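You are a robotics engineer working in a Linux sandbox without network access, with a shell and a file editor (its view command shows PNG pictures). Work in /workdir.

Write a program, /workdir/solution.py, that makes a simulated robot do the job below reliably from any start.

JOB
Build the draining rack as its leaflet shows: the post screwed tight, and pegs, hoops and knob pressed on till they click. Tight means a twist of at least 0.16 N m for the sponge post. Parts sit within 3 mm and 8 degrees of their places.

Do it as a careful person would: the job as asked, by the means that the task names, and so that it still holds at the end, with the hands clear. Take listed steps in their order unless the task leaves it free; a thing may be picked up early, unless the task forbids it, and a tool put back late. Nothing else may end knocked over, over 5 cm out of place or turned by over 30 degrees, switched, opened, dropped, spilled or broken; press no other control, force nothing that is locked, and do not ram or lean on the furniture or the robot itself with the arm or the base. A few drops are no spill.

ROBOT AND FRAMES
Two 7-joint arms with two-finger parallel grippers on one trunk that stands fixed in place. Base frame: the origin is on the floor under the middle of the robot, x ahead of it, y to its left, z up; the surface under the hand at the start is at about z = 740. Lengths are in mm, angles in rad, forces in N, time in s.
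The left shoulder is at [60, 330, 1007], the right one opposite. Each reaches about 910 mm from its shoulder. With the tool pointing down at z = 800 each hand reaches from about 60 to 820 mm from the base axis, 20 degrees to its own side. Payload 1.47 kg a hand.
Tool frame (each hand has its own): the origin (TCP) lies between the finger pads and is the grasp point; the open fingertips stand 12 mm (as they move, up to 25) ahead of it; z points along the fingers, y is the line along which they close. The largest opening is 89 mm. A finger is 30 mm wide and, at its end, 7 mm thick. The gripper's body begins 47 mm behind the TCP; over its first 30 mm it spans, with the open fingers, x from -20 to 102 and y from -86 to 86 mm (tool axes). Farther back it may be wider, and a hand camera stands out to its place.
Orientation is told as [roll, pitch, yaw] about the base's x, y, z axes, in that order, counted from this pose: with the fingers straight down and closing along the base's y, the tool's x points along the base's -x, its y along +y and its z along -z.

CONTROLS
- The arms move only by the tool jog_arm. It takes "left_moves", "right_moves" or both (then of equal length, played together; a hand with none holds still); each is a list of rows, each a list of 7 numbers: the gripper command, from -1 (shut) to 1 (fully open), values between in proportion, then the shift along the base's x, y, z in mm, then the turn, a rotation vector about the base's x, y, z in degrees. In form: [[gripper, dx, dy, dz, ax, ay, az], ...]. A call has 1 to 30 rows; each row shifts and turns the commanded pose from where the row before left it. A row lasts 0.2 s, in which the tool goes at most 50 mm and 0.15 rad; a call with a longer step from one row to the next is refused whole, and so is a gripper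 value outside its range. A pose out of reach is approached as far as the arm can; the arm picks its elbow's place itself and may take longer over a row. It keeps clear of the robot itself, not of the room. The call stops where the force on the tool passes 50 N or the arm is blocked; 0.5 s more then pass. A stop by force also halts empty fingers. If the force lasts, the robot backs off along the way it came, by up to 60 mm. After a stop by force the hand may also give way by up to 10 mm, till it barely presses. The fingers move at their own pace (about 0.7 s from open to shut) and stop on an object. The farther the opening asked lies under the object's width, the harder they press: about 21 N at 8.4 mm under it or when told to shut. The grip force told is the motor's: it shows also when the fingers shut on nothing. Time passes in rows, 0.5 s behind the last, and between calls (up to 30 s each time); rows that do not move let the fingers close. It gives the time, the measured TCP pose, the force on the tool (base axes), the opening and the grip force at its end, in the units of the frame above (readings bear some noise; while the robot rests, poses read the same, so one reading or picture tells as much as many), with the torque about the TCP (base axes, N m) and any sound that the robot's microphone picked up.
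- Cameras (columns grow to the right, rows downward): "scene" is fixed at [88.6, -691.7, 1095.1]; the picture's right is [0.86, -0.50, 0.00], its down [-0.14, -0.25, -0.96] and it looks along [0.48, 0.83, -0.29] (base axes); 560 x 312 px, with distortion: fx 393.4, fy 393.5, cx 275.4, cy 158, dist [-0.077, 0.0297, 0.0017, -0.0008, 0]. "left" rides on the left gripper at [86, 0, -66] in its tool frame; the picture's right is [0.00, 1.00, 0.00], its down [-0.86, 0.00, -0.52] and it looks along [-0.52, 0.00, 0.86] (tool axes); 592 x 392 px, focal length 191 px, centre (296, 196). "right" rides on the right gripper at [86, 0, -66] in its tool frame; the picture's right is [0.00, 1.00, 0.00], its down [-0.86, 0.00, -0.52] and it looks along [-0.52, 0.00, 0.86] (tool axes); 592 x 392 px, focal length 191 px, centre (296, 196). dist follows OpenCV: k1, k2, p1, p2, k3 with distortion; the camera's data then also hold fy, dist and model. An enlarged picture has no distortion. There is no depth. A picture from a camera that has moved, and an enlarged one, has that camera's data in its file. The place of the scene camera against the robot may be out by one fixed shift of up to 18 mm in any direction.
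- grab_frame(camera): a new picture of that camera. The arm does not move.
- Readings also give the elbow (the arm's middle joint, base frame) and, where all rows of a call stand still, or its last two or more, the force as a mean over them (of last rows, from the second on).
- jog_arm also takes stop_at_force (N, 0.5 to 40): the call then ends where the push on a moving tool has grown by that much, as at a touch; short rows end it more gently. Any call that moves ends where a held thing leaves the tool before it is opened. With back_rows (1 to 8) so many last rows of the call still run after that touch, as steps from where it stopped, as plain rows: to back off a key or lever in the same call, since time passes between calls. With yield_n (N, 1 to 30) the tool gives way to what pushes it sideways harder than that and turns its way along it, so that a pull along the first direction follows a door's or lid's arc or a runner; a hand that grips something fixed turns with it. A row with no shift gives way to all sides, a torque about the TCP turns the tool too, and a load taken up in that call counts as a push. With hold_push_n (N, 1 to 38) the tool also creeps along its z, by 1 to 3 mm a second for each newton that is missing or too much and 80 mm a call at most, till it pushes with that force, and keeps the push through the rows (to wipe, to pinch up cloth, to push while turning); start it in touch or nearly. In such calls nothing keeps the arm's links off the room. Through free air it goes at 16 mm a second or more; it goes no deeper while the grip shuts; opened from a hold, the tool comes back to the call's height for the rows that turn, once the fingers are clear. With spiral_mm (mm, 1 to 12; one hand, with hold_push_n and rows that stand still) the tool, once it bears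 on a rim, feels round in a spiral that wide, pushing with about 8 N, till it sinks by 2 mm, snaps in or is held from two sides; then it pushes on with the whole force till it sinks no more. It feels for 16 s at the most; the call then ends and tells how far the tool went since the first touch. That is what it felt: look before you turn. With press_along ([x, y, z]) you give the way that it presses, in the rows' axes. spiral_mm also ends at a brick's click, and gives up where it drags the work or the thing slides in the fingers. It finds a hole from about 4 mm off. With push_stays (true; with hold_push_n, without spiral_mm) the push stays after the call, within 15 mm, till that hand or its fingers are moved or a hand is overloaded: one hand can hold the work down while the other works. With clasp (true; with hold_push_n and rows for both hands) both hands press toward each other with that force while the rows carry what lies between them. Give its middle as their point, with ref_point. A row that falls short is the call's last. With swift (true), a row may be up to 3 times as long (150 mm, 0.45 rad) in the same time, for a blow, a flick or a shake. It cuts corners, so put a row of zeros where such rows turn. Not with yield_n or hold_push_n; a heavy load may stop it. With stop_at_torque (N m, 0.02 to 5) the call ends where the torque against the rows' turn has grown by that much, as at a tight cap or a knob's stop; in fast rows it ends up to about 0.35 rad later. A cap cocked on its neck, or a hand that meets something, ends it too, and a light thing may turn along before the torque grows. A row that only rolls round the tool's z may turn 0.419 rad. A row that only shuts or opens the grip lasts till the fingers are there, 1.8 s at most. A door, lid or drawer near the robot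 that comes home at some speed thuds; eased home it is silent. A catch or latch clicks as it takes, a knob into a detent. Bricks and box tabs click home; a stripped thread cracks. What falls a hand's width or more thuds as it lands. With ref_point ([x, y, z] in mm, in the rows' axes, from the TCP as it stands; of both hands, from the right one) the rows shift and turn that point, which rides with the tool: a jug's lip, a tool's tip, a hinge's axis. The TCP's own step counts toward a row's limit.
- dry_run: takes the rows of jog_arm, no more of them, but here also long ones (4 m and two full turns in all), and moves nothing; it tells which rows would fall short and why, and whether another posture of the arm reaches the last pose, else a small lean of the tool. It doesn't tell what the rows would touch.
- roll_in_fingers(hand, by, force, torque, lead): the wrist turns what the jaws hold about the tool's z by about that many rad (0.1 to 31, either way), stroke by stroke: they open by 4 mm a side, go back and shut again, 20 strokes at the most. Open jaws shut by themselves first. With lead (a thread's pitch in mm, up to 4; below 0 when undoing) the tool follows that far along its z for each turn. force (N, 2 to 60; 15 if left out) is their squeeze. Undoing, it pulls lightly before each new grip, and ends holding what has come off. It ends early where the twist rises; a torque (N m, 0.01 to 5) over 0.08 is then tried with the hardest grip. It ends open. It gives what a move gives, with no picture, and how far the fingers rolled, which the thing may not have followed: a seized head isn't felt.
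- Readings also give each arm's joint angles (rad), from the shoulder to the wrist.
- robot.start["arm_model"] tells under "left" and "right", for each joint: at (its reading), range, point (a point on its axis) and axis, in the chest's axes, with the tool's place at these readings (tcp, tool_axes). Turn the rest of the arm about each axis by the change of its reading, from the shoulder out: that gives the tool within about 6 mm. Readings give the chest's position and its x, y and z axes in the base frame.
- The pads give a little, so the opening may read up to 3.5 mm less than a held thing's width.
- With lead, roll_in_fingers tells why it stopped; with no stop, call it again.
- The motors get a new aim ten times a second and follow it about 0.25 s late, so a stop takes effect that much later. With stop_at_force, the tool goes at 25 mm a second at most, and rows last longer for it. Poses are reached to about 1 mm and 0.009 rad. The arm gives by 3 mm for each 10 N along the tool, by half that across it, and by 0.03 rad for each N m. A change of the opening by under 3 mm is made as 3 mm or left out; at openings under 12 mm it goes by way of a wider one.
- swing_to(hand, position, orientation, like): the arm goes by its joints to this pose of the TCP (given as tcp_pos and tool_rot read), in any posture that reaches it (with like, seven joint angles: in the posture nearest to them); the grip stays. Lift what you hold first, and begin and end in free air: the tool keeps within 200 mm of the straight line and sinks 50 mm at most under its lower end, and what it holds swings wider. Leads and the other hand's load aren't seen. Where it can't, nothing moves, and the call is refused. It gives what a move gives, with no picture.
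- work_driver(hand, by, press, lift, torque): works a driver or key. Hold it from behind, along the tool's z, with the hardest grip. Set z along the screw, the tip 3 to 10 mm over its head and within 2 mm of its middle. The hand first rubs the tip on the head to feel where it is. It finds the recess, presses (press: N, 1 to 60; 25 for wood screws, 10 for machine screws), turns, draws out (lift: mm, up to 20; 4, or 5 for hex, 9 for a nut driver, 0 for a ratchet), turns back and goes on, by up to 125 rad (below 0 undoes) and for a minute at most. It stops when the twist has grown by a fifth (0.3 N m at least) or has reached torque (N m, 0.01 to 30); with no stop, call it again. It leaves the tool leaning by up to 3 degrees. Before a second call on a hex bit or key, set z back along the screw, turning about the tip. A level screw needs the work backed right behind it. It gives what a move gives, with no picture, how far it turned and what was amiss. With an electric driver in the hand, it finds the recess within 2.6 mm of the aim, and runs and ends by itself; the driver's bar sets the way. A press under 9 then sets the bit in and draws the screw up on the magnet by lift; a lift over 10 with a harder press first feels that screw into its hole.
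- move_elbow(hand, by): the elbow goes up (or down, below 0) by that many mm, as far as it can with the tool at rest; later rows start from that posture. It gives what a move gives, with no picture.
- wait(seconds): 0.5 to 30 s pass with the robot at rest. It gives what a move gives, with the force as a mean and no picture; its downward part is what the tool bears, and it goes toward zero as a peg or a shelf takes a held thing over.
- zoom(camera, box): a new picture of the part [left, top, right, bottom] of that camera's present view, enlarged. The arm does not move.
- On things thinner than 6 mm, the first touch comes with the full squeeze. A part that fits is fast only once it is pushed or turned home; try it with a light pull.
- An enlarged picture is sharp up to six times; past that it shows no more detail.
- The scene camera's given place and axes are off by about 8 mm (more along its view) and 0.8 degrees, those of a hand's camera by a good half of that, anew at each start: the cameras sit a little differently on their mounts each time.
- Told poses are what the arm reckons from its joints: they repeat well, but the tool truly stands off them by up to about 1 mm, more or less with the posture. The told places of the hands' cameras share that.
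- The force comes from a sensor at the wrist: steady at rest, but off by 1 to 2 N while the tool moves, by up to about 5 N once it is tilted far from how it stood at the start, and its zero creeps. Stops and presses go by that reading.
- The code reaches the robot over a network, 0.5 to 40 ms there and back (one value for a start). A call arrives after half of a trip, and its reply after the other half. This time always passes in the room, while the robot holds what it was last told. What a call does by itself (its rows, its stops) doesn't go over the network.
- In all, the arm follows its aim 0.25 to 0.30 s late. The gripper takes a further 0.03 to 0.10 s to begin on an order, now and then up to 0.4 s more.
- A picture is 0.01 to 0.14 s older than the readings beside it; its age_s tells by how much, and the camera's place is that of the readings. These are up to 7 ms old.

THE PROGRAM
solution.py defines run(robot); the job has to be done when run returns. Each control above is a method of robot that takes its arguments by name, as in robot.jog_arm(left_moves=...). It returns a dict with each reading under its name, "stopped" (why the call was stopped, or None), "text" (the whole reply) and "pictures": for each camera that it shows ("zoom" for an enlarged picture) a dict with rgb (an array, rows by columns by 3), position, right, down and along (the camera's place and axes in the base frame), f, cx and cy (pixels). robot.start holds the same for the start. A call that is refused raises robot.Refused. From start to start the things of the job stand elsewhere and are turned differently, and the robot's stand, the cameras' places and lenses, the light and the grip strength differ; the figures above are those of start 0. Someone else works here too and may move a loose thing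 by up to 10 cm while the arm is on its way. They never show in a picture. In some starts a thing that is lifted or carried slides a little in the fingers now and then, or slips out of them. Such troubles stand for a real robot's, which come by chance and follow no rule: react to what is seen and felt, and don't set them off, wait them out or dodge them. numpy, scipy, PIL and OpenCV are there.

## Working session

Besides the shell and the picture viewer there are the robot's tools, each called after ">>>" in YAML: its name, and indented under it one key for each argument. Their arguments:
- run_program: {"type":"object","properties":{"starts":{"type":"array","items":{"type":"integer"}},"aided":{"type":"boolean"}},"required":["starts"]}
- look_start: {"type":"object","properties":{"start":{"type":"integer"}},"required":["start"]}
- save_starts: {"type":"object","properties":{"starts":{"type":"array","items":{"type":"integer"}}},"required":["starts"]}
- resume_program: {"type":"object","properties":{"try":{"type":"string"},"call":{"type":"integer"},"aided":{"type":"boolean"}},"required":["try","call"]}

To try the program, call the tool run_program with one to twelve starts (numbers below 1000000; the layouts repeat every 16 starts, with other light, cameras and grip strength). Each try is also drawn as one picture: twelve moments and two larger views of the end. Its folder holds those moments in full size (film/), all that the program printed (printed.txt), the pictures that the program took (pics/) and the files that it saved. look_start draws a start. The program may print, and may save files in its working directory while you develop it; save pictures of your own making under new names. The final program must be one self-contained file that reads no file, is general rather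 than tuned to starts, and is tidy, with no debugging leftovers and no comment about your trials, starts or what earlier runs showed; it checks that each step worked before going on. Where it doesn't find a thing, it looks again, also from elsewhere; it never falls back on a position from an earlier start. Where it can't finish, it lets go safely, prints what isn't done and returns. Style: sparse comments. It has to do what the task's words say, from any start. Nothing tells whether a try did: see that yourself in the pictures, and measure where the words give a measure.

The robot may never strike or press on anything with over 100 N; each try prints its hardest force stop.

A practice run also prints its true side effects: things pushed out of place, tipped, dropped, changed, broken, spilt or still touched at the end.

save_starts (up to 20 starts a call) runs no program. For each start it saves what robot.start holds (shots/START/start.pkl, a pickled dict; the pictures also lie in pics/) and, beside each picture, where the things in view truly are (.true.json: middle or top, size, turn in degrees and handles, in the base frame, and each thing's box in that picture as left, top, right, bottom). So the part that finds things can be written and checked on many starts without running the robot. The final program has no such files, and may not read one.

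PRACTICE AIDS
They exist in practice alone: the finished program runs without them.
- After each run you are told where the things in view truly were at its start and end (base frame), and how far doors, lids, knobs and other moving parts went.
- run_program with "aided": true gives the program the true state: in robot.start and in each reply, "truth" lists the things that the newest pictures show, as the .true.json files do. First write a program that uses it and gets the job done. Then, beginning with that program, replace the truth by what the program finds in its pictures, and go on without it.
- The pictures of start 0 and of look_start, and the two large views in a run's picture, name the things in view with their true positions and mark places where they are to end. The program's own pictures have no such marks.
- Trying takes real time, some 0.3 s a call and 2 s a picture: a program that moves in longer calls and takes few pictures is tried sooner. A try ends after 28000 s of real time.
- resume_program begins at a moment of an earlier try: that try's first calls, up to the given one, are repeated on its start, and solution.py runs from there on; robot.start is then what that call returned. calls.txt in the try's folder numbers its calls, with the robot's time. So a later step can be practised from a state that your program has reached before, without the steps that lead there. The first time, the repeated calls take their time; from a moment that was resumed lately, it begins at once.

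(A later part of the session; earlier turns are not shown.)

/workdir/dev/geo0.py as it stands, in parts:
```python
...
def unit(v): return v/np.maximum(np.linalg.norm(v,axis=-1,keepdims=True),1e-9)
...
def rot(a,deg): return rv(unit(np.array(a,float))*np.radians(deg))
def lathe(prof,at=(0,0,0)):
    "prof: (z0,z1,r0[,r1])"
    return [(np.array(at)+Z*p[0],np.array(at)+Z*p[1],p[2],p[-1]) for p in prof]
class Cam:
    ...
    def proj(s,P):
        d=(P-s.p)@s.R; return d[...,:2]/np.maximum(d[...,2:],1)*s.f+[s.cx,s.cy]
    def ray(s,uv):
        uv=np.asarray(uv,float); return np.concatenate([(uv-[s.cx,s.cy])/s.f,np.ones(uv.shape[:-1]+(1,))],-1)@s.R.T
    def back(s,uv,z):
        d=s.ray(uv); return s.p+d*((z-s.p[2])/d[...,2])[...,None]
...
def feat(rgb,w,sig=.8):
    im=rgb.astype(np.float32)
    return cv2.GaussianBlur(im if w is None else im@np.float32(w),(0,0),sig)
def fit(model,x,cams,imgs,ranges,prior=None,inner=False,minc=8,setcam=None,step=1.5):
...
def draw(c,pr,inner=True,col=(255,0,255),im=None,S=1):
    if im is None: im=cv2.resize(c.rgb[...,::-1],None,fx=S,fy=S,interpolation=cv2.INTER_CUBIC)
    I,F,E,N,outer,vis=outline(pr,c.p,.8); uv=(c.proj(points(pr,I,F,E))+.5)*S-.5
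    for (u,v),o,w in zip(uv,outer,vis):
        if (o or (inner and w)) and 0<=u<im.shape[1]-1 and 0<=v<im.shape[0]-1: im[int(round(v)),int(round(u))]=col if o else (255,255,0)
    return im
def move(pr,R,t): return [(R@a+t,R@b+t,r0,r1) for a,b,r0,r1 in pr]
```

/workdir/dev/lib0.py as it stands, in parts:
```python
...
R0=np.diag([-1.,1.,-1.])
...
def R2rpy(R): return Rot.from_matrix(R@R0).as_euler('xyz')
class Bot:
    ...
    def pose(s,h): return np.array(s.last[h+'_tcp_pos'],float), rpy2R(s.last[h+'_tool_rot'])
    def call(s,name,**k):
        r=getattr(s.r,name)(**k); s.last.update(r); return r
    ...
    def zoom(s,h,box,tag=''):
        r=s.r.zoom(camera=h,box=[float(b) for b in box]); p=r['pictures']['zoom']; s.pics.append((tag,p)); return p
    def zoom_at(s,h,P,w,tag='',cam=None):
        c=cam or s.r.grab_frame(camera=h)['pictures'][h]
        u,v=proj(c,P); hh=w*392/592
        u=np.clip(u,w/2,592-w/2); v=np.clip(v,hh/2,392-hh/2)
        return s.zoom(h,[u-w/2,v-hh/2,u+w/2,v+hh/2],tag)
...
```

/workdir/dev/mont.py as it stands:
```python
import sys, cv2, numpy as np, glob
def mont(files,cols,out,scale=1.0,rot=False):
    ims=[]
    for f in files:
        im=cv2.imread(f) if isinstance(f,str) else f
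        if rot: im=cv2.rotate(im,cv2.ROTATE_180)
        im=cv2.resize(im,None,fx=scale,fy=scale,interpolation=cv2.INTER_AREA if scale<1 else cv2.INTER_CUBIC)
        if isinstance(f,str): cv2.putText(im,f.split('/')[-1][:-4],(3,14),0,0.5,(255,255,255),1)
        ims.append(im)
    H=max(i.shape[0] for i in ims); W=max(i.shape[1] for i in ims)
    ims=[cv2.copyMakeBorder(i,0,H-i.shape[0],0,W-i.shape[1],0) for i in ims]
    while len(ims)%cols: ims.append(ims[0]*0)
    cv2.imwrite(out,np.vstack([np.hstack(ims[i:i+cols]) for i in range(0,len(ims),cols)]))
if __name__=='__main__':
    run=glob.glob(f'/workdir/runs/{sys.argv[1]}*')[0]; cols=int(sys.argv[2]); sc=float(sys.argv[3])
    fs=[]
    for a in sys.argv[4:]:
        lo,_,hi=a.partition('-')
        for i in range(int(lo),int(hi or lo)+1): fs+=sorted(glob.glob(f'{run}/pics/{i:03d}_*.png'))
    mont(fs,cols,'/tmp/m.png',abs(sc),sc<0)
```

View /tmp/m.png

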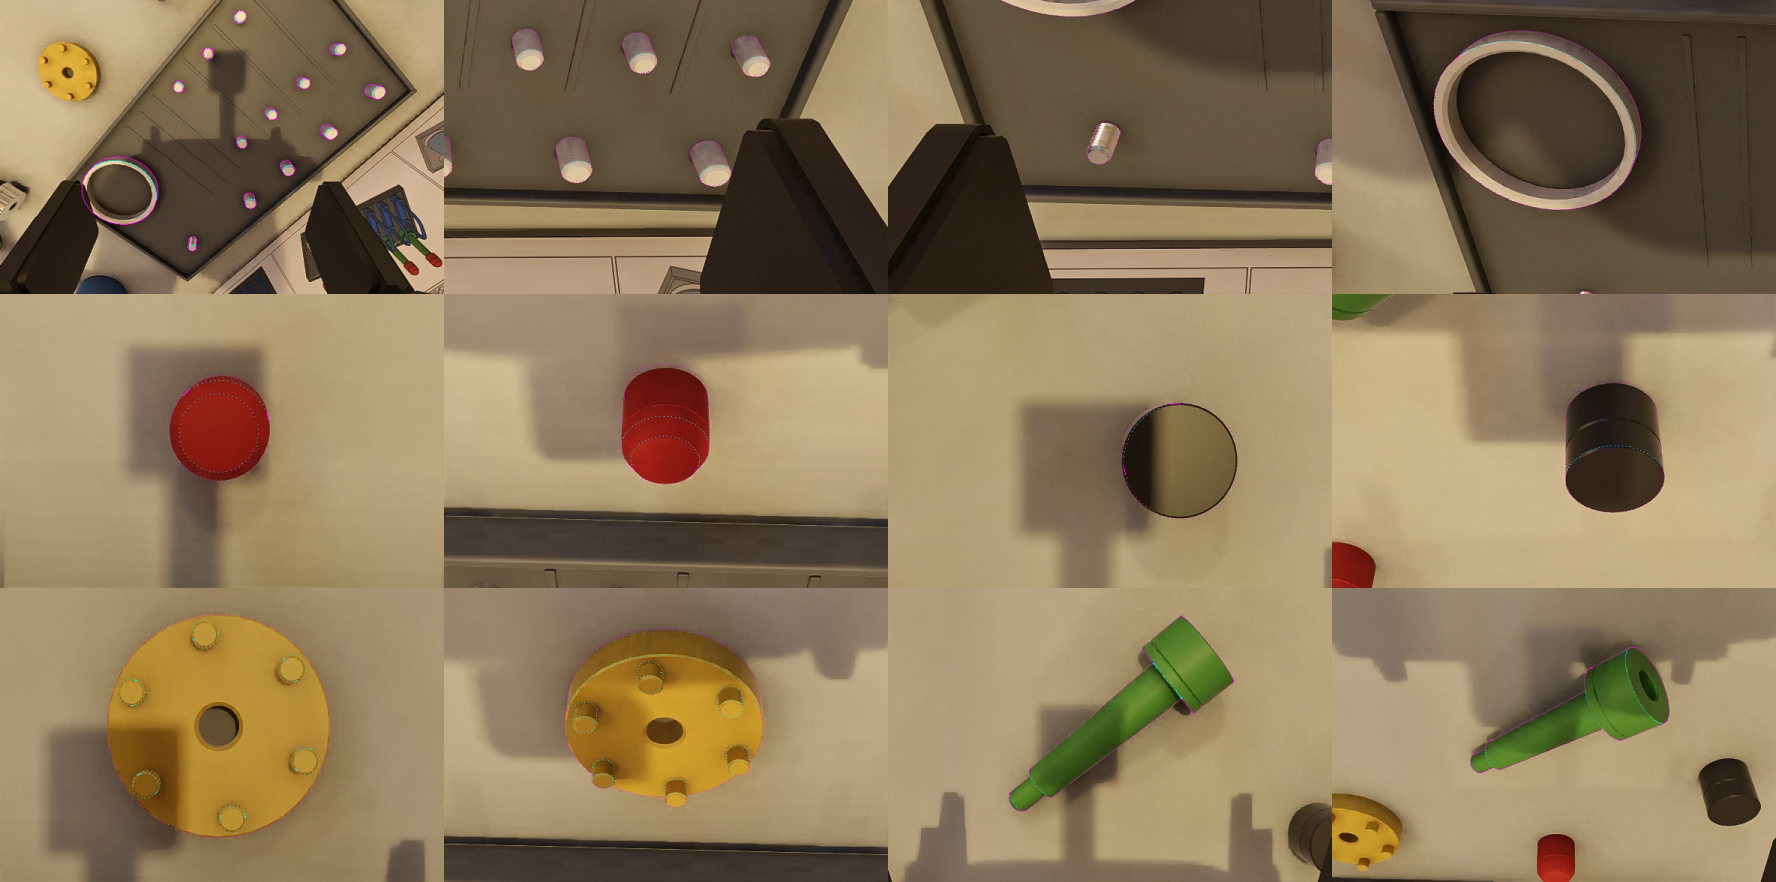

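```bash
cd /workdir; cat > dev/meas3.py <<'EOF'
import sys,pickle; sys.path.insert(0,'dev')
from geo0 import *; from mont import mont
L=pickle.load(open('runs/004_start0/log.pkl','rb'))
fix=np.load('dev/fix004.npy'); out=[]
def part(ids,w,mk,x0,names,rs=[4,3,2,1.5,1,.7],pw=None,**k):
    cs=[Cam(L[i]['pic'],fix if L[i]['h']=='right' else None) for i in ids]; x0=np.array(x0,float)
    pw=np.ones(len(x0))*.05 if pw is None else np.array(pw)
    x=fit(mk,x0,cs,[feat(c.rgb,w) for c in cs],rs,lambda x:(x-x0)*pw,**k)
    print(dict(zip(names.split(),x.round(2).tolist())))
    for c in cs: out.append(draw(c,mk(x)))
    return x
def tri(pairs):
    A=0;b=0
    for i,uv in pairs:
        c=Cam(L[i]['pic'],fix); d=unit(c.ray(uv)); M=np.eye(3)-np.outer(d,d); A=A+M; b=b+M@c.p
    return np.linalg.solve(A,b)
c=Cam(L[19]['pic'],fix)
ft=c.back((228,383),753); tp=c.back((190,16),744); print(ft,tp,np.linalg.norm(ft-tp))
for uv,z in (((224,320),751),((215,212),749),((199,80),746)): print(np.linalg.norm(c.back(uv,z)-ft))
up=lambda pr,x:move(pr,np.eye(3),np.array([x[0],x[1],740]))
def lie(pr,x): return move(pr,rot(Z,x[2])@rot(Y,x[4]),np.array([x[0],x[1],740+x[3]]))
yaw=np.degrees(np.arctan2(*(tp-ft)[1::-1]))
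part([19,20,21,22],None,lambda x:lie(lathe([(0,x[6],x[5]),(x[6],x[8],x[7]),(x[8],x[10],x[9]),(x[10],x[12],x[11])]),x),[ft[0],ft[1],yaw,15,95,15,17,9,50,6.5,90,4,110],'x y yaw z tilt r0 z1 r1 z2 r2 z3 r3 z4',rs=[2,2,1.5,1,.7])
part([23,24],(1,-1,0),lambda x:up(lathe([(0,x[3],x[2])]),x),[572,-330,30,15],'x y r h')
part([25,26],(-1,0,1),lambda x:up(lathe([(0,x[3],x[2])]),x),[660,-231,29,80],'x y r h')
print('div knob top',tri([(21,(295,193)),(22,(294,283))]),'vane',tri([(21,(373,216)),(22,(364,247))]),tri([(21,(216,163)),(22,(222,214))]))
part([21,22],(-1,1,0),lambda x:up(lathe([(0,3,x[2]),(x[3],x[4],x[5])]),x),[514,-248,25,76,96,8],'x y r z1 z2 r2',rs=[2,1.5,1])
def hoop(x):
    pr=lathe([(0,x[3],x[4])],(0,35,0))+lathe([(0,x[3],x[4])],(0,-35,0))+[(np.array([0,-30,x[5]]),np.array([0,30,x[5]]),x[6],x[6])]
    r=x[8];H=x[7]
    a=np.radians(np.linspace(0,90,5)); half=[(35,x[3])]+[(35-r+r*np.cos(t),H-x[10]+x[10]*np.sin(t)) for t in a]
    pts=[np.array([0,y,z]) for y,z in half+[(-y,z) for y,z in half[::-1]]]
    pr+=[(p,q,x[9],x[9]) for p,q in zip(pts,pts[1:])]
    return move(pr,rot(Z,x[2]),np.array([x[0],x[1],740+x[11]]))
part([27,28,29],(-1,0,1),hoop,[552,277,-119,16,9.5,7,7,75,22,3,22,0],'x y yaw h r bz br H rr tr rz dz',rs=[8,6,4,3,2,1.5,1])
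mont(out,4,'/tmp/m.png',.75)
EOF
time python3 dev/meas3.py
cat dev/lib0.py > solution.py; cat >> solution.py <<'EOF'
def run(robot):
    b=Bot(robot)
    log=[]
    def shot(h,P,w,tag):
        b.call('wait',seconds=0.5)
        p=b.zoom_at(h,P,w,tag)
        log.append(dict(tag=tag,h=h,pic=p,pose={k:b.pose(k) for k in ('left','right')},width={k:b.last[k+'_grip_width'] for k in ('left','right')},q={k:b.last[k+'_joint angles'] for k in ('left','right')}))
    b.move('left',[450,250,950])
    P=np.array([450,250,1060])
    R=rot(Z,90)@rot(Y,-58.9)@R0
    r=b.call('swing_to',hand='right',position=[450,-80,1120],orientation=[float(v) for v in R2rpy(R)]); print(r['right_joint angles'],r['t'])
    for yaw in (0,90):
        b.move('left',[450,250,950],rot(Z,yaw)@R0)
        for g in (1,-0.5,-1) if yaw else (1,-1):
            b.move('left',[450,250,950],g=g); b.move('left',[450,250,950],g=g,n=4)
            shot('right',P,330,f'{yaw} {g}')
            shot('right',P-[0,0,80],130,f'{yaw} {g}')
    for g in np.linspace(-1,1,9):
        b.move('left',[450,250,950],g=g,n=5); print(g,b.last['left_grip_width'])
        p=b.zoom('left',[146,192,446,392]); log.append(dict(tag='own',h='left',pic=p,pose={k:b.pose(k) for k in ('left','right')},width={k:b.last[k+'_grip_width'] for k in ('left','right')}))
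    pickle.dump(log,open('log.pkl','wb'))
EOF
```

```text
[ 531.7748942  -168.02739019  753.        ] [ 417.39614496 -182.15599229  744.        ] 115.59894322741631
19.37150274210155
53.08900228453009
94.90976068659833
n 709 med 0.173
{'x': 527.88, 'y': -167.25, 'yaw': -172.43, 'z': 17.93, 'tilt': 98.3, 'r0': 14.98, 'z1': 17.24, 'r1': 9.04, 'z2': 49.41, 'r2': 6.2, 'z3': 88.04, 'r3': 3.48, 'z4': 108.13}
n 284 med 0.089
{'x': 573.22, 'y': -328.63, 'r': 30.0, 'h': 14.88}
n 465 med 0.083
{'x': 661.09, 'y': -229.9, 'r': 28.84, 'h': 80.75}
div knob top [ 515.54988986 -246.12516063  835.46862704] vane [ 522.42676228 -223.68043282  814.91828836] [ 507.98427159 -268.76327195  814.32538369]
n 307 med 0.127
{'x': 515.38, 'y': -246.28, 'r': 24.94, 'z1': 75.5, 'z2': 96.25, 'r2': 7.74}
n 682 med 0.224
{'x': 552.1, 'y': 275.67, 'yaw': -119.19, 'h': 15.28, 'r': 9.8, 'bz': 9.87, 'br': 7.55, 'H': 79.09, 'rr': 24.77, 'tr': 2.89, 'rz': 16.45, 'dz': -11.09}
real	0m1.109s
user	0m1.828s
sys	0m0.064s
```

View /tmp/m.png

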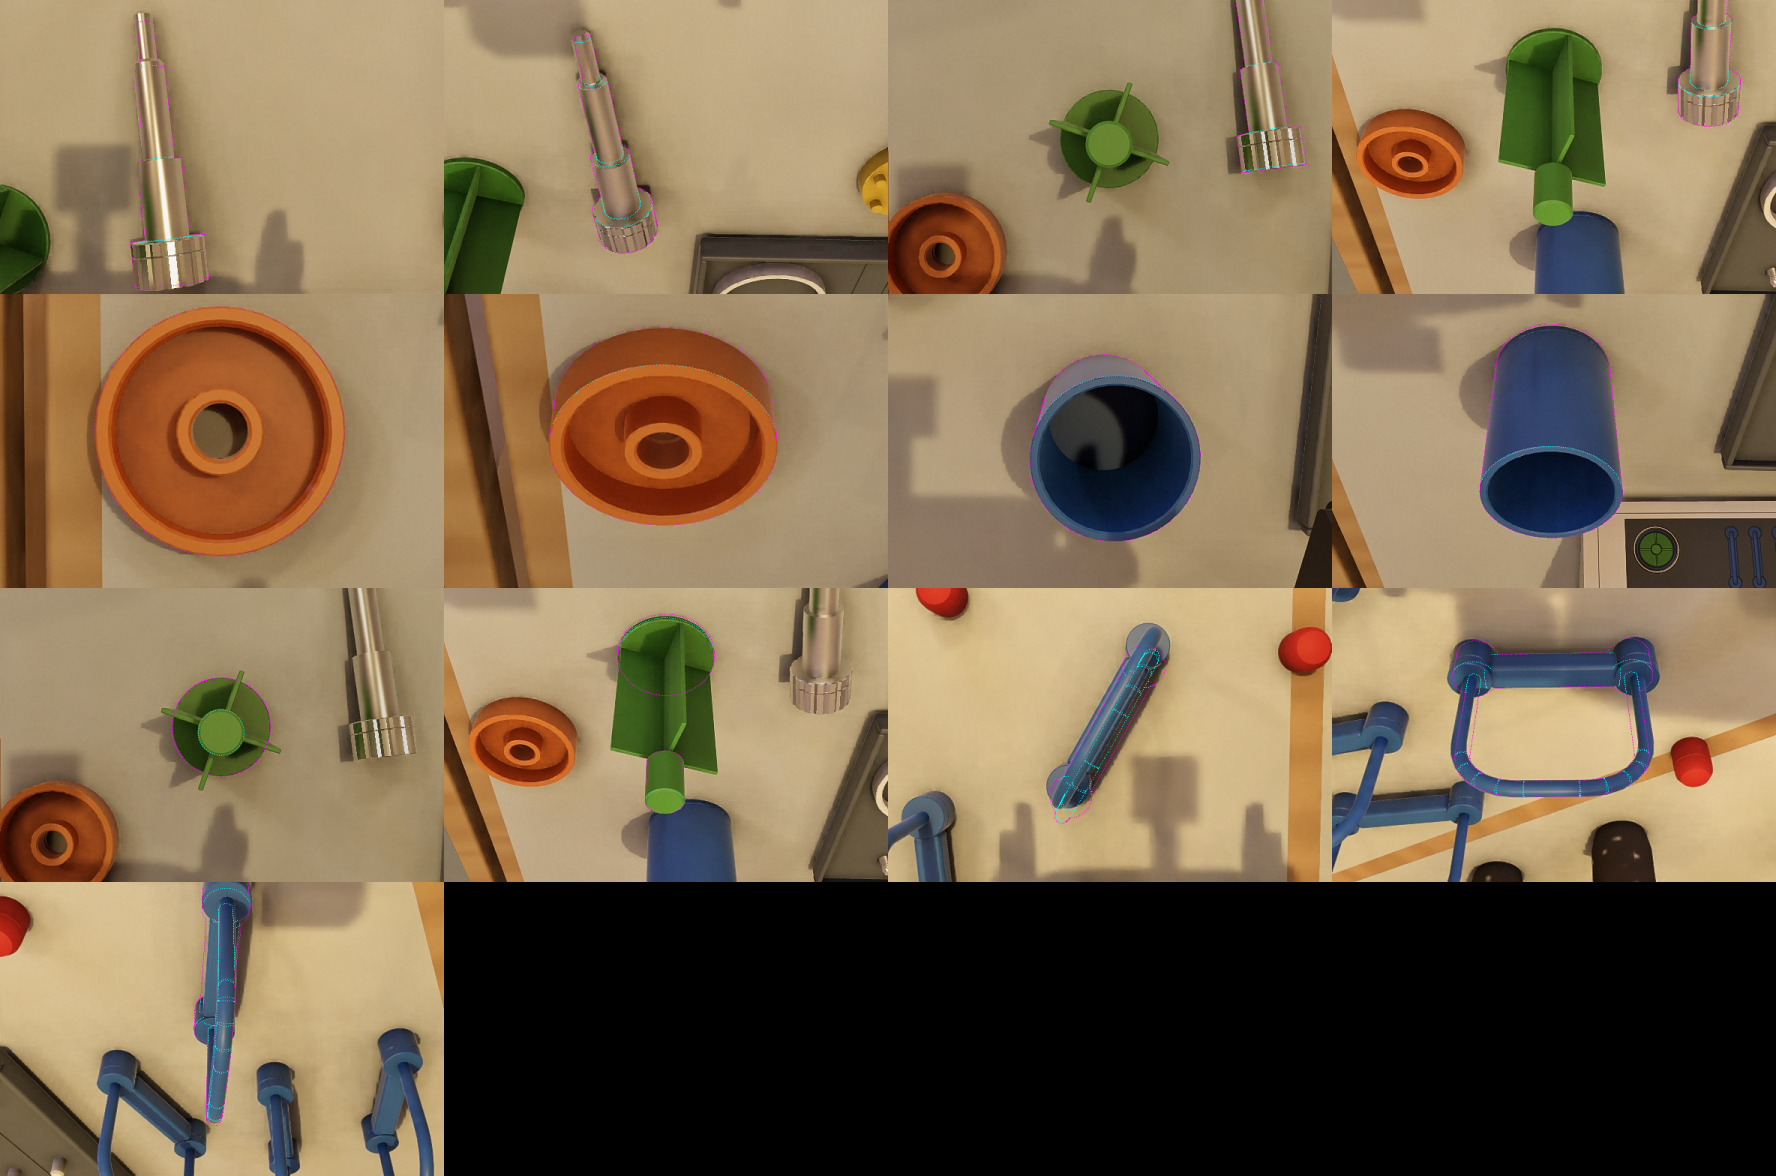

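>>> run_program:
  starts: [0]

```text
start 0: the program ran to its end; ended at 49 s after 62 calls; force stops 0; side effects: none; picture: runs/005_start0/film.png
truly, at the start (base frame, mm): draining rack base middle [637.0, 6.0, 752.0], turned -92.0 degrees; peg tip middle [421.0, 197.0, 750.0], turned 54.0 degrees; peg tip middle [519.0, 69.0, 750.0], turned -105.0 degrees; peg tip middle [498.0, 203.0, 750.0], turned -26.0 degrees; peg tip middle [523.0, 363.0, 750.0], turned -176.0 degrees; cutlery beaker middle [660.0, -231.0, 780.0], turned -94.0 degrees; cutlery divider middle [514.0, -248.0, 788.0], turned -19.0 degrees; sponge dish middle [572.0, -330.0, 747.0], turned 80.0 degrees; brush hanger middle [501.0, -29.0, 747.0], turned -171.0 degrees; plate hoop middle [552.0, 277.0, 779.0], turned -119.0 degrees; plate hoop middle [675.0, 321.0, 779.0], turned -112.0 degrees; plate hoop middle [674.0, 258.0, 779.0], turned -106.0 degrees; plate hoop middle [632.0, 200.0, 779.0], turned -84.0 degrees; cup peg middle [833.0, 269.0, 750.0], turned 43.0 degrees; cup peg middle [427.0, 68.0, 750.0], turned -108.0 degrees; cup peg middle [412.0, 286.0, 750.0], turned -177.0 degrees
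truly, at the end (base frame, mm): draining rack base middle [637.0, 6.0, 752.0], turned -92.0 degrees; peg tip middle [421.0, 197.0, 750.0], turned 54.0 degrees; peg tip middle [519.0, 69.0, 750.0], turned -105.0 degrees; peg tip middle [498.0, 203.0, 750.0], turned -26.0 degrees; peg tip middle [523.0, 363.0, 750.0], turned -176.0 degrees; cutlery beaker middle [660.0, -231.0, 780.0], turned -94.0 degrees; cutlery divider middle [514.0, -248.0, 788.0], turned -19.0 degrees; sponge dish middle [572.0, -330.0, 747.0], turned 80.0 degrees; brush hanger middle [501.0, -29.0, 747.0], turned -171.0 degrees; plate hoop middle [552.0, 277.0, 779.0], turned -119.0 degrees; plate hoop middle [675.0, 321.0, 779.0], turned -112.0 degrees; plate hoop middle [674.0, 258.0, 779.0], turned -106.0 degrees; plate hoop middle [632.0, 200.0, 779.0], turned -84.0 degrees; cup peg middle [833.0, 269.0, 750.0], turned 43.0 degrees; cup peg middle [427.0, 68.0, 750.0], turned -108.0 degrees; cup peg middle [412.0, 286.0, 750.0], turned -177.0 degrees
[-0.005, -0.276, 0.129, 2.183, 1.119, 1.314, 1.326] 6.1
-1.0 0.0
-0.75 10.9
-0.5 22.1
-0.25 32.8
0.0 44.7
0.25 55.9
0.5 66.8
0.75 78.0
1.0 88.9
```

```bash
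cd /workdir; python3 - <<'EOF'
import sys,pickle; sys.path.insert(0,'dev')
from geo0 import *; from mont import mont
L=pickle.load(open('runs/005_start0/log.pkl','rb'))
fix=np.load('dev/fix004.npy'); out=[]
for i in (0,2,4,8,1,5,7,9):
    l=L[i]; c=Cam(l['pic'],fix); p,R=l['pose']['left']
    im=cv2.cvtColor(c.rgb,cv2.COLOR_RGB2BGR); im=(255*(im/255.)**.55).astype(np.uint8)
    # rectify onto the vertical plane through the tool axis facing the camera
    e=R[:,0] if l['tag'].startswith('0') else R[:,1]
    S=1.7 if i%2==0 else 4.; W,H=440,560
    a=(np.arange(W)-W/2)/S; z=(np.arange(H)-H)/S+35
    P=p+a[None,:,None]*e+z[:,None,None]*R[:,2]
    uv=c.proj(P).astype(np.float32); w=cv2.remap(im,uv[...,0],uv[...,1],cv2.INTER_LINEAR)
    st=50 if i%2==0 else 10
    for k in range(-300,300,st):
        u=int(W/2+k*S); v=int(H+(k-35)*S)
        o=w.copy(); cv2.line(o,(u,0),(u,H),(0,255,0) if k==0 else (255,255,0)); cv2.line(o,(0,v),(W,v),(0,255,0) if k==0 else (255,255,0)); w=cv2.addWeighted(o,.35,w,.65,0)
    cv2.putText(w,l['tag'],(3,14),0,.5,(0,0,255)); out.append(w)
mont(out,4,'/tmp/m.png')
EOF
```

```text
(no output)
```

View /tmp/m.png

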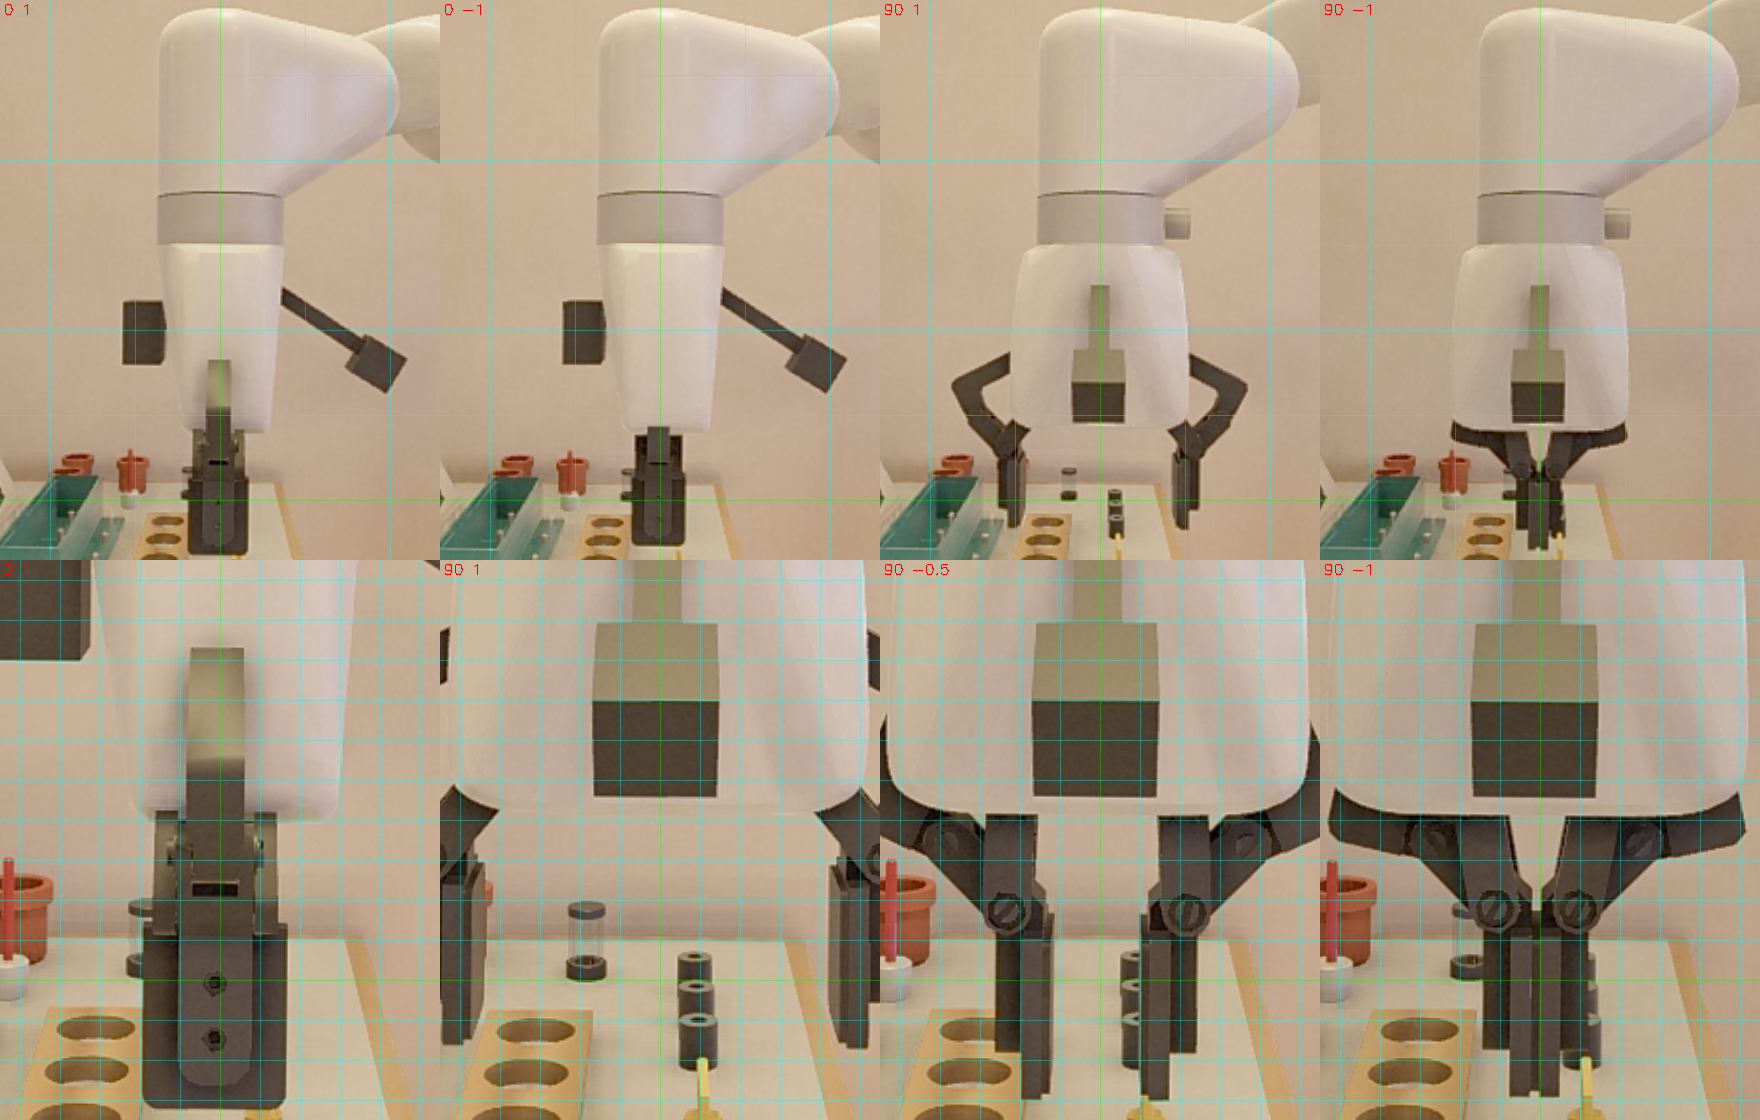

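```bash
cd /workdir; cat >> dev/lib0.py <<'EOF'
def T(R,p):
    M=np.eye(4); M[:3,:3]=R; M[:3,3]=p; return M
def brief(b,h,r,tag):
    extra=[l for l in r['text'].split('\n') if not l.startswith(('left_','right_','chest','t:','left joints','right joints'))]
    print(tag,'t',r['t'],r[h+'_tcp_pos'],'F',r[h+'_contact_force'],'M',r[h+'_ft_torque'],'w',r[h+'_grip_width'],r[h+'_finger_force'],extra)
def swing(b,h,M,like=None):
    k={} if like is None else dict(like=like)
    r=b.call('swing_to',hand=h,position=[float(v) for v in M[:3,3]],orientation=[float(v) for v in R2rpy(M[:3,:3])],**k); return r
def go(b,h,M,dz=0,**k): return b.move(h,M[:3,3]+[0,0,dz],M[:3,:3],**k)
def grip(b,h,w):
    b.grip[h]=float(np.clip(w/44.5-1,-1,1)); return b.call('jog_arm',**{h+'_moves':[[b.grip[h],0,0,0,0,0,0]]})
def up(M,dz): return T(M[:3,:3],M[:3,3]+[0,0,dz])
def grasp(alpha,at,pad,side=1):
    a=np.radians(alpha); z=np.array([np.sin(a),0,-np.cos(a)]); x=side*np.array([np.cos(a),0,np.sin(a)])
    R=np.array([x,np.cross(z,x),z]).T; return T(R,np.array(at)-R@np.array(pad))
BASE=T(rot(Z,-91.84),[637.1,5.6,740])
def onbase(x,y,z,yaw): return T(rot(Z,yaw),(BASE@[x,y,z,1])[:3])
def descend(b,h,n,d,tag,fmax=30):
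    for i in range(n):
        r=b.call('jog_arm',**{h+'_moves':[[b.grip[h],0,0,-d,0,0,0]]}); brief(b,h,r,tag)
        if abs(r[h+'_contact_force'][2])>fmax: break
def snap(b,h,P,w=160):
    b.zoom_at(h,P,w)
def scene(b,P,w=100):
    c=b.r.start['pictures']['scene']; u,v=proj(c,P); b.r.zoom(camera='scene',box=[float(u-w/2),float(v-w*.28),float(u+w/2),float(v+w*.28)])
EOF
cat dev/lib0.py > solution.py; cat >> solution.py <<'EOF'
def run(robot):
    b=Bot(robot); h='right'
    b.move('left',[400,520,1050])
    peg=T(rot(Z,-50.6)@rot(Y,97.3),[401.8,99.2,753.3])
    G=grasp(65,[0,0,50],[10,0,22])
    M=peg@G; print(M.round(2), 'corner',(M@[15,0,25,1]))
    swing(b,h,up(M,200)); grip(b,h,40); go(b,h,M,30); go(b,h,M,0,step=10); brief(b,h,b.call('wait',seconds=.5),'at')
    snap(b,h,M[:3,3],300)
    brief(b,h,grip(b,h,0),'shut'); go(b,h,M,200); snap(b,h,b.pose(h)[0],300)
    D=onbase(20,57,12,10)@G
    swing(b,h,up(D,180)); go(b,h,D,16); go(b,h,D,16); brief(b,h,b.call('wait',seconds=.5),'hover'); P=onbase(20,57,35,0)[:3,3]; snap(b,h,P,150); scene(b,P)
    descend(b,h,26,1,'peg'); snap(b,h,P,150); scene(b,P)
    brief(b,h,grip(b,h,35),'open'); go(b,h,D,180)
    tip=T(rot(Z,20),[519,69,740]); G=grasp(15,[0,0,6],[0,0,25],-1); M=tip@G
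    swing(b,h,up(M,200)); grip(b,h,40); go(b,h,M,30); go(b,h,M,0,step=10)
    brief(b,h,grip(b,h,0),'shut'); go(b,h,M,150); snap(b,h,b.pose(h)[0],200)
    D=onbase(20,57,82,20)@G; go(b,h,D,60); go(b,h,D,17);go(b,h,D,17); P=onbase(20,57,95,0)[:3,3]; snap(b,h,P,150); scene(b,P)
    descend(b,h,26,1,'tip'); snap(b,h,P,150); scene(b,P)
    brief(b,h,grip(b,h,35),'open'); go(b,h,D,100); scene(b,P)
EOF
```

```text
(no output)
```

>>> run_program:
  starts: [0]

```text
start 0: the program ran to its end; ended at 84 s after 96 calls; force stops 0; side effects: none; picture: runs/006_start0/film.png
truly, at the start (base frame, mm): draining rack base middle [637.0, 6.0, 752.0], turned -92.0 degrees; peg tip middle [421.0, 197.0, 750.0], turned 54.0 degrees; peg tip middle [519.0, 69.0, 750.0], turned -105.0 degrees; peg tip middle [498.0, 203.0, 750.0], turned -26.0 degrees; peg tip middle [523.0, 363.0, 750.0], turned -176.0 degrees; cutlery beaker middle [660.0, -231.0, 780.0], turned -94.0 degrees; cutlery divider middle [514.0, -248.0, 788.0], turned -19.0 degrees; sponge dish middle [572.0, -330.0, 747.0], turned 80.0 degrees; brush hanger middle [501.0, -29.0, 747.0], turned -171.0 degrees; plate hoop middle [552.0, 277.0, 779.0], turned -119.0 degrees; plate hoop middle [675.0, 321.0, 779.0], turned -112.0 degrees; plate hoop middle [674.0, 258.0, 779.0], turned -106.0 degrees; plate hoop middle [632.0, 200.0, 779.0], turned -84.0 degrees; cup peg middle [833.0, 269.0, 750.0], turned 43.0 degrees; cup peg middle [427.0, 68.0, 750.0], turned -108.0 degrees; cup peg middle [412.0, 286.0, 750.0], turned -177.0 degrees
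truly, at the end (base frame, mm): draining rack base middle [637.0, 6.0, 752.0], turned -92.0 degrees; peg tip middle [421.0, 197.0, 750.0], turned 54.0 degrees; peg tip middle [694.0, -16.0, 833.0], turned -103.0 degrees; peg tip middle [498.0, 203.0, 750.0], turned -26.0 degrees; peg tip middle [523.0, 363.0, 750.0], turned -176.0 degrees; cutlery beaker middle [660.0, -231.0, 780.0], turned -94.0 degrees; cutlery divider middle [514.0, -248.0, 788.0], turned -19.0 degrees; sponge dish middle [572.0, -330.0, 747.0], turned 80.0 degrees; brush hanger middle [501.0, -29.0, 747.0], turned -171.0 degrees; plate hoop middle [552.0, 277.0, 779.0], turned -119.0 degrees; plate hoop middle [675.0, 321.0, 779.0], turned -112.0 degrees; plate hoop middle [674.0, 258.0, 779.0], turned -106.0 degrees; plate hoop middle [632.0, 200.0, 779.0], turned -84.0 degrees; cup peg middle [833.0, 269.0, 750.0], turned 43.0 degrees; cup peg middle [693.0, -17.0, 793.0], turned -159.0 degrees; cup peg middle [412.0, 286.0, 750.0], turned -177.0 degrees
7] F [-0.4, 0.5, 1.0] M [-0.08, -0.01, -0.02] w 16.4 20.5 []
tip t 61.5 [687.5, -18.2, 868.3] F [-0.3, 0.5, 0.8] M [-0.07, -0.01, 0.0] w 16.4 20.8 []
tip t 62.2 [687.5, -18.2, 867.0] F [-0.2, 0.6, 1.0] M [-0.1, 0.01, -0.02] w 16.4 21.3 []
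tip t 62.9 [687.4, -18.3, 865.6] F [-0.4, 0.7, 0.8] M [-0.11, -0.01, -0.02] w 16.4 21.1 []
tip t 63.7 [687.9, -17.4, 864.6] F [-0.1, 0.7, 1.0] M [-0.11, 0.02, -0.03] w 16.4 20.4 []
tip t 64.4 [687.8, -17.3, 864.8] F [-0.3, 0.8, 1.0] M [-0.13, -0.01, -0.03] w 16.4 21.3 []
tip t 65.2 [687.3, -18.3, 862.8] F [-0.2, 0.6, 0.8] M [-0.09, 0.01, -0.01] w 17.2 20.9 []
tip t 65.9 [687.7, -18.0, 863.0] F [-0.5, 0.2, 2.6] M [-0.11, 0.0, -0.02] w 18.5 20.4 []
tip t 66.6 [687.5, -18.2, 862.6] F [-0.3, 0.2, 2.7] M [-0.12, 0.02, -0.02] w 18.5 20.5 []
tip t 67.4 [687.5, -18.3, 861.9] F [-0.9, -0.2, 4.0] M [-0.12, 0.02, -0.02] w 18.5 20.7 []
tip t 68.2 [687.6, -18.5, 858.3] F [-0.6, 0.0, 0.4] M [-0.13, 0.0, -0.04] w 18.5 20.2 []
tip t 69.8 [687.2, -18.1, 857.3] F [-0.3, 0.2, 1.3] M [-0.11, 0.04, -0.02] w 18.5 21.2 []
tip t 70.5 [687.2, -18.4, 856.0] F [-0.3, 0.4, 0.9] M [-0.11, 0.01, -0.02] w 18.5 20.2 []
tip t 71.2 [687.4, -18.5, 855.0] F [-0.1, 0.6, 1.0] M [-0.11, 0.04, -0.01] w 18.5 21.3 []
tip t 72.0 [687.1, -18.4, 853.9] F [-0.1, 0.7, 0.9] M [-0.1, 0.03, -0.01] w 18.5 20.9 []
tip t 72.7 [687.5, -18.1, 852.8] F [-0.6, -0.1, 1.2] M [-0.12, 0.03, -0.01] w 18.5 20.6 []
tip t 73.5 [687.6, -18.1, 852.2] F [-0.7, 0.4, 2.0] M [-0.15, 0.01, -0.02] w 18.5 20.9 []
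tip t 74.2 [687.5, -18.1, 852.2] F [-0.7, 0.3, 3.0] M [-0.13, 0.0, -0.02] w 18.5 20.8 []
tip t 74.9 [687.5, -18.1, 852.2] F [-1.0, -0.1, 4.5] M [-0.12, 0.04, -0.01] w 18.5 20.4 []
tip t 75.7 [687.7, -18.1, 852.2] F [-1.4, -0.2, 5.8] M [-0.15, 0.04, -0.02] w 18.5 20.8 []
tip t 76.4 [687.9, -17.9, 852.0] F [-1.5, -0.2, 6.6] M [-0.16, 0.04, -0.03] w 18.5 21.3 []
tip t 77.1 [688.0, -17.7, 851.9] F [-0.9, -0.7, 7.7] M [-0.16, 0.03, -0.02] w 18.5 21.8 []
tip t 77.9 [688.1, -17.5, 852.0] F [-1.6, -1.1, 8.9] M [-0.18, 0.03, -0.03] w 18.5 20.5 []
tip t 78.6 [688.1, -17.6, 852.0] F [-1.0, -0.4, 9.8] M [-0.15, 0.02, -0.02] w 18.7 21.2 []
tip t 79.3 [688.2, -17.5, 852.0] F [-1.4, -0.6, 10.8] M [-0.16, 0.0, -0.03] w 18.7 21.0 []
tip t 80.1 [688.3, -17.4, 851.9] F [-1.7, -0.9, 12.2] M [-0.17, 0.02, -0.03] w 18.7 20.8 []
tip t 80.8 [688.6, -17.4, 851.9] F [-2.3, -1.2, 13.3] M [-0.14, -0.02, -0.04] w 18.7 20.8 []
open t 82.7 [688.1, -17.9, 851.8] F [0.0, 0.8, 0.9] M [-0.11, 0.04, -0.03] w 34.8 0.1 []
```

```bash
cd /workdir; head -46 runs/006_start0/printed.txt | cut -c1-220 | awk 'NR<14 || NR>15'; python3 - <<'EOF'
import sys; sys.path.insert(0,'dev')
from mont import *
mont(sorted(glob.glob('runs/006_start0/pics/*zoom.png')),4,'/tmp/m.png',.7)
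EOF
```

```text
[[ 5.4000e-01 -7.7000e-01 -3.4000e-01  4.3538e+02]
 [-6.5000e-01 -6.3000e-01  4.1000e-01  5.8320e+01]
 [-5.3000e-01  0.0000e+00 -8.5000e-01  7.7089e+02]
 [ 0.0000e+00  0.0000e+00  0.0000e+00  1.0000e+00]] corner [434.94434159  58.84941816 741.73922232   1.        ]
at t 12.0 [434.6, 58.5, 770.2] F [0.3, -0.5, 0.5] M [0.04, 0.02, 0.0] w 40.0 0.1 []
shut t 13.2 [434.7, 58.5, 770.2] F [0.2, -0.3, 0.4] M [0.03, 0.01, -0.01] w 13.5 20.8 []
hover t 21.8 [669.5, -20.4, 818.3] F [-2.2, 1.9, 4.2] M [-0.21, 0.45, -0.3] w 13.5 21.1 []
peg t 22.6 [669.6, -20.4, 817.1] F [-2.4, 2.1, 4.0] M [-0.23, 0.42, -0.33] w 13.5 20.5 []
peg t 23.4 [669.6, -20.3, 817.3] F [-2.5, 2.0, 4.2] M [-0.22, 0.44, -0.31] w 13.5 20.9 []
peg t 24.1 [669.4, -20.3, 816.0] F [-2.4, 1.8, 4.2] M [-0.21, 0.44, -0.3] w 13.5 20.5 []
peg t 24.8 [669.4, -20.7, 814.7] F [-2.3, 1.9, 4.2] M [-0.21, 0.45, -0.32] w 13.5 20.1 []
peg t 25.6 [669.7, -20.6, 814.0] F [-2.0, 1.6, 4.9] M [-0.22, 0.37, -0.32] w 13.5 20.5 []
peg t 26.3 [670.1, -20.8, 813.5] F [-1.5, 1.7, 5.6] M [-0.24, 0.38, -0.33] w 13.5 20.0 []
peg t 28.5 [670.4, -21.0, 811.4] F [-1.2, 0.1, 8.0] M [-0.27, 0.29, -0.32] w 13.5 21.4 []
peg t 29.3 [670.5, -20.9, 810.9] F [-1.7, 0.0, 8.9] M [-0.29, 0.3, -0.35] w 13.5 21.1 []
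peg t 30.0 [670.5, -20.9, 810.8] F [-1.9, 0.1, 9.3] M [-0.3, 0.29, -0.37] w 13.5 20.7 []
peg t 30.7 [670.2, -21.1, 808.7] F [-1.4, 0.3, 8.3] M [-0.28, 0.31, -0.37] w 13.5 20.9 []
peg t 31.5 [670.2, -21.1, 808.5] F [-2.0, 0.2, 9.4] M [-0.3, 0.33, -0.39] w 13.5 20.6 []
peg t 32.2 [670.2, -21.1, 808.2] F [-2.7, -0.2, 10.5] M [-0.31, 0.32, -0.39] w 13.5 21.4 []
peg t 33.0 [670.1, -20.8, 807.9] F [-3.2, -0.6, 11.7] M [-0.32, 0.32, -0.38] w 13.5 21.0 []
peg t 33.7 [670.1, -20.8, 807.8] F [-3.6, -0.7, 12.2] M [-0.32, 0.33, -0.39] w 13.5 20.8 []
peg t 34.4 [670.2, -20.7, 807.5] F [-3.9, -0.9, 13.5] M [-0.33, 0.36, -0.39] w 13.5 20.4 []
peg t 35.2 [670.6, -20.7, 807.0] F [-4.2, -1.0, 14.3] M [-0.32, 0.31, -0.39] w 13.5 21.2 []
peg t 35.9 [671.1, -20.5, 806.6] F [-4.3, -1.0, 15.4] M [-0.34, 0.31, -0.41] w 13.5 21.1 []
peg t 36.6 [671.2, -20.6, 806.8] F [-4.4, -0.3, 15.7] M [-0.31, 0.31, -0.41] w 13.5 20.6 []
peg t 37.4 [671.5, -20.6, 806.5] F [-4.4, -0.6, 16.5] M [-0.29, 0.29, -0.38] w 13.5 21.0 []
peg t 38.1 [671.6, -20.4, 806.2] F [-4.2, -1.2, 17.6] M [-0.31, 0.25, -0.38] w 13.5 20.6 []
peg t 38.9 [672.0, -20.3, 805.8] F [-4.4, -1.2, 18.8] M [-0.33, 0.26, -0.41] w 13.5 21.3 []
peg t 39.6 [672.0, -20.4, 805.7] F [-4.2, -0.5, 18.9] M [-0.28, 0.26, -0.38] w 13.5 20.5 []
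peg t 40.3 [672.1, -20.6, 802.4] F [-2.3, 0.2, 15.3] M [-0.19, 0.14, -0.34] w 13.5 20.8 ['heard: snap']
peg t 41.1 [672.2, -20.5, 802.4] F [-5.0, -1.1, 18.1] M [-0.26, 0.21, -0.41] w 13.5 21.0 []
open t 42.9 [671.9, -20.6, 802.3] F [-2.3, 2.0, 4.6] M [-0.2, 0.48, -0.32] w 34.3 0.0 []
shut t 55.3 [512.4, 67.1, 769.7] F [-0.4, 0.5, 1.0] M [-0.08, -0.01, -0.02] w 16.4 20.5 []
tip t 61.5 [687.5, -18.2, 868.3] F [-0.3, 0.5, 0.8] M [-0.07, -0.01, 0.0] w 16.4 20.8 []
tip t 62.2 [687.5, -18.2, 867.0] F [-0.2, 0.6, 1.0] M [-0.1, 0.01, -0.02] w 16.4 21.3 []
tip t 62.9 [687.4, -18.3, 865.6] F [-0.4, 0.7, 0.8] M [-0.11, -0.01, -0.02] w 16.4 21.1 []
tip t 63.7 [687.9, -17.4, 864.6] F [-0.1, 0.7, 1.0] M [-0.11, 0.02, -0.03] w 16.4 20.4 []
tip t 64.4 [687.8, -17.3, 864.8] F [-0.3, 0.8, 1.0] M [-0.13, -0.01, -0.03] w 16.4 21.3 []
tip t 65.2 [687.3, -18.3, 862.8] F [-0.2, 0.6, 0.8] M [-0.09, 0.01, -0.01] w 17.2 20.9 []
tip t 65.9 [687.7, -18.0, 863.0] F [-0.5, 0.2, 2.6] M [-0.11, 0.0, -0.02] w 18.5 20.4 []
tip t 66.6 [687.5, -18.2, 862.6] F [-0.3, 0.2, 2.7] M [-0.12, 0.02, -0.02] w 18.5 20.5 []
tip t 67.4 [687.5, -18.3, 861.9] F [-0.9, -0.2, 4.0] M [-0.12, 0.02, -0.02] w 18.5 20.7 []
tip t 68.2 [687.6, -18.5, 858.3] F [-0.6, 0.0, 0.4] M [-0.13, 0.0, -0.04] w 18.5 20.2 []
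tip t 69.8 [687.2, -18.1, 857.3] F [-0.3, 0.2, 1.3] M [-0.11, 0.04, -0.02] w 18.5 21.2 []
```

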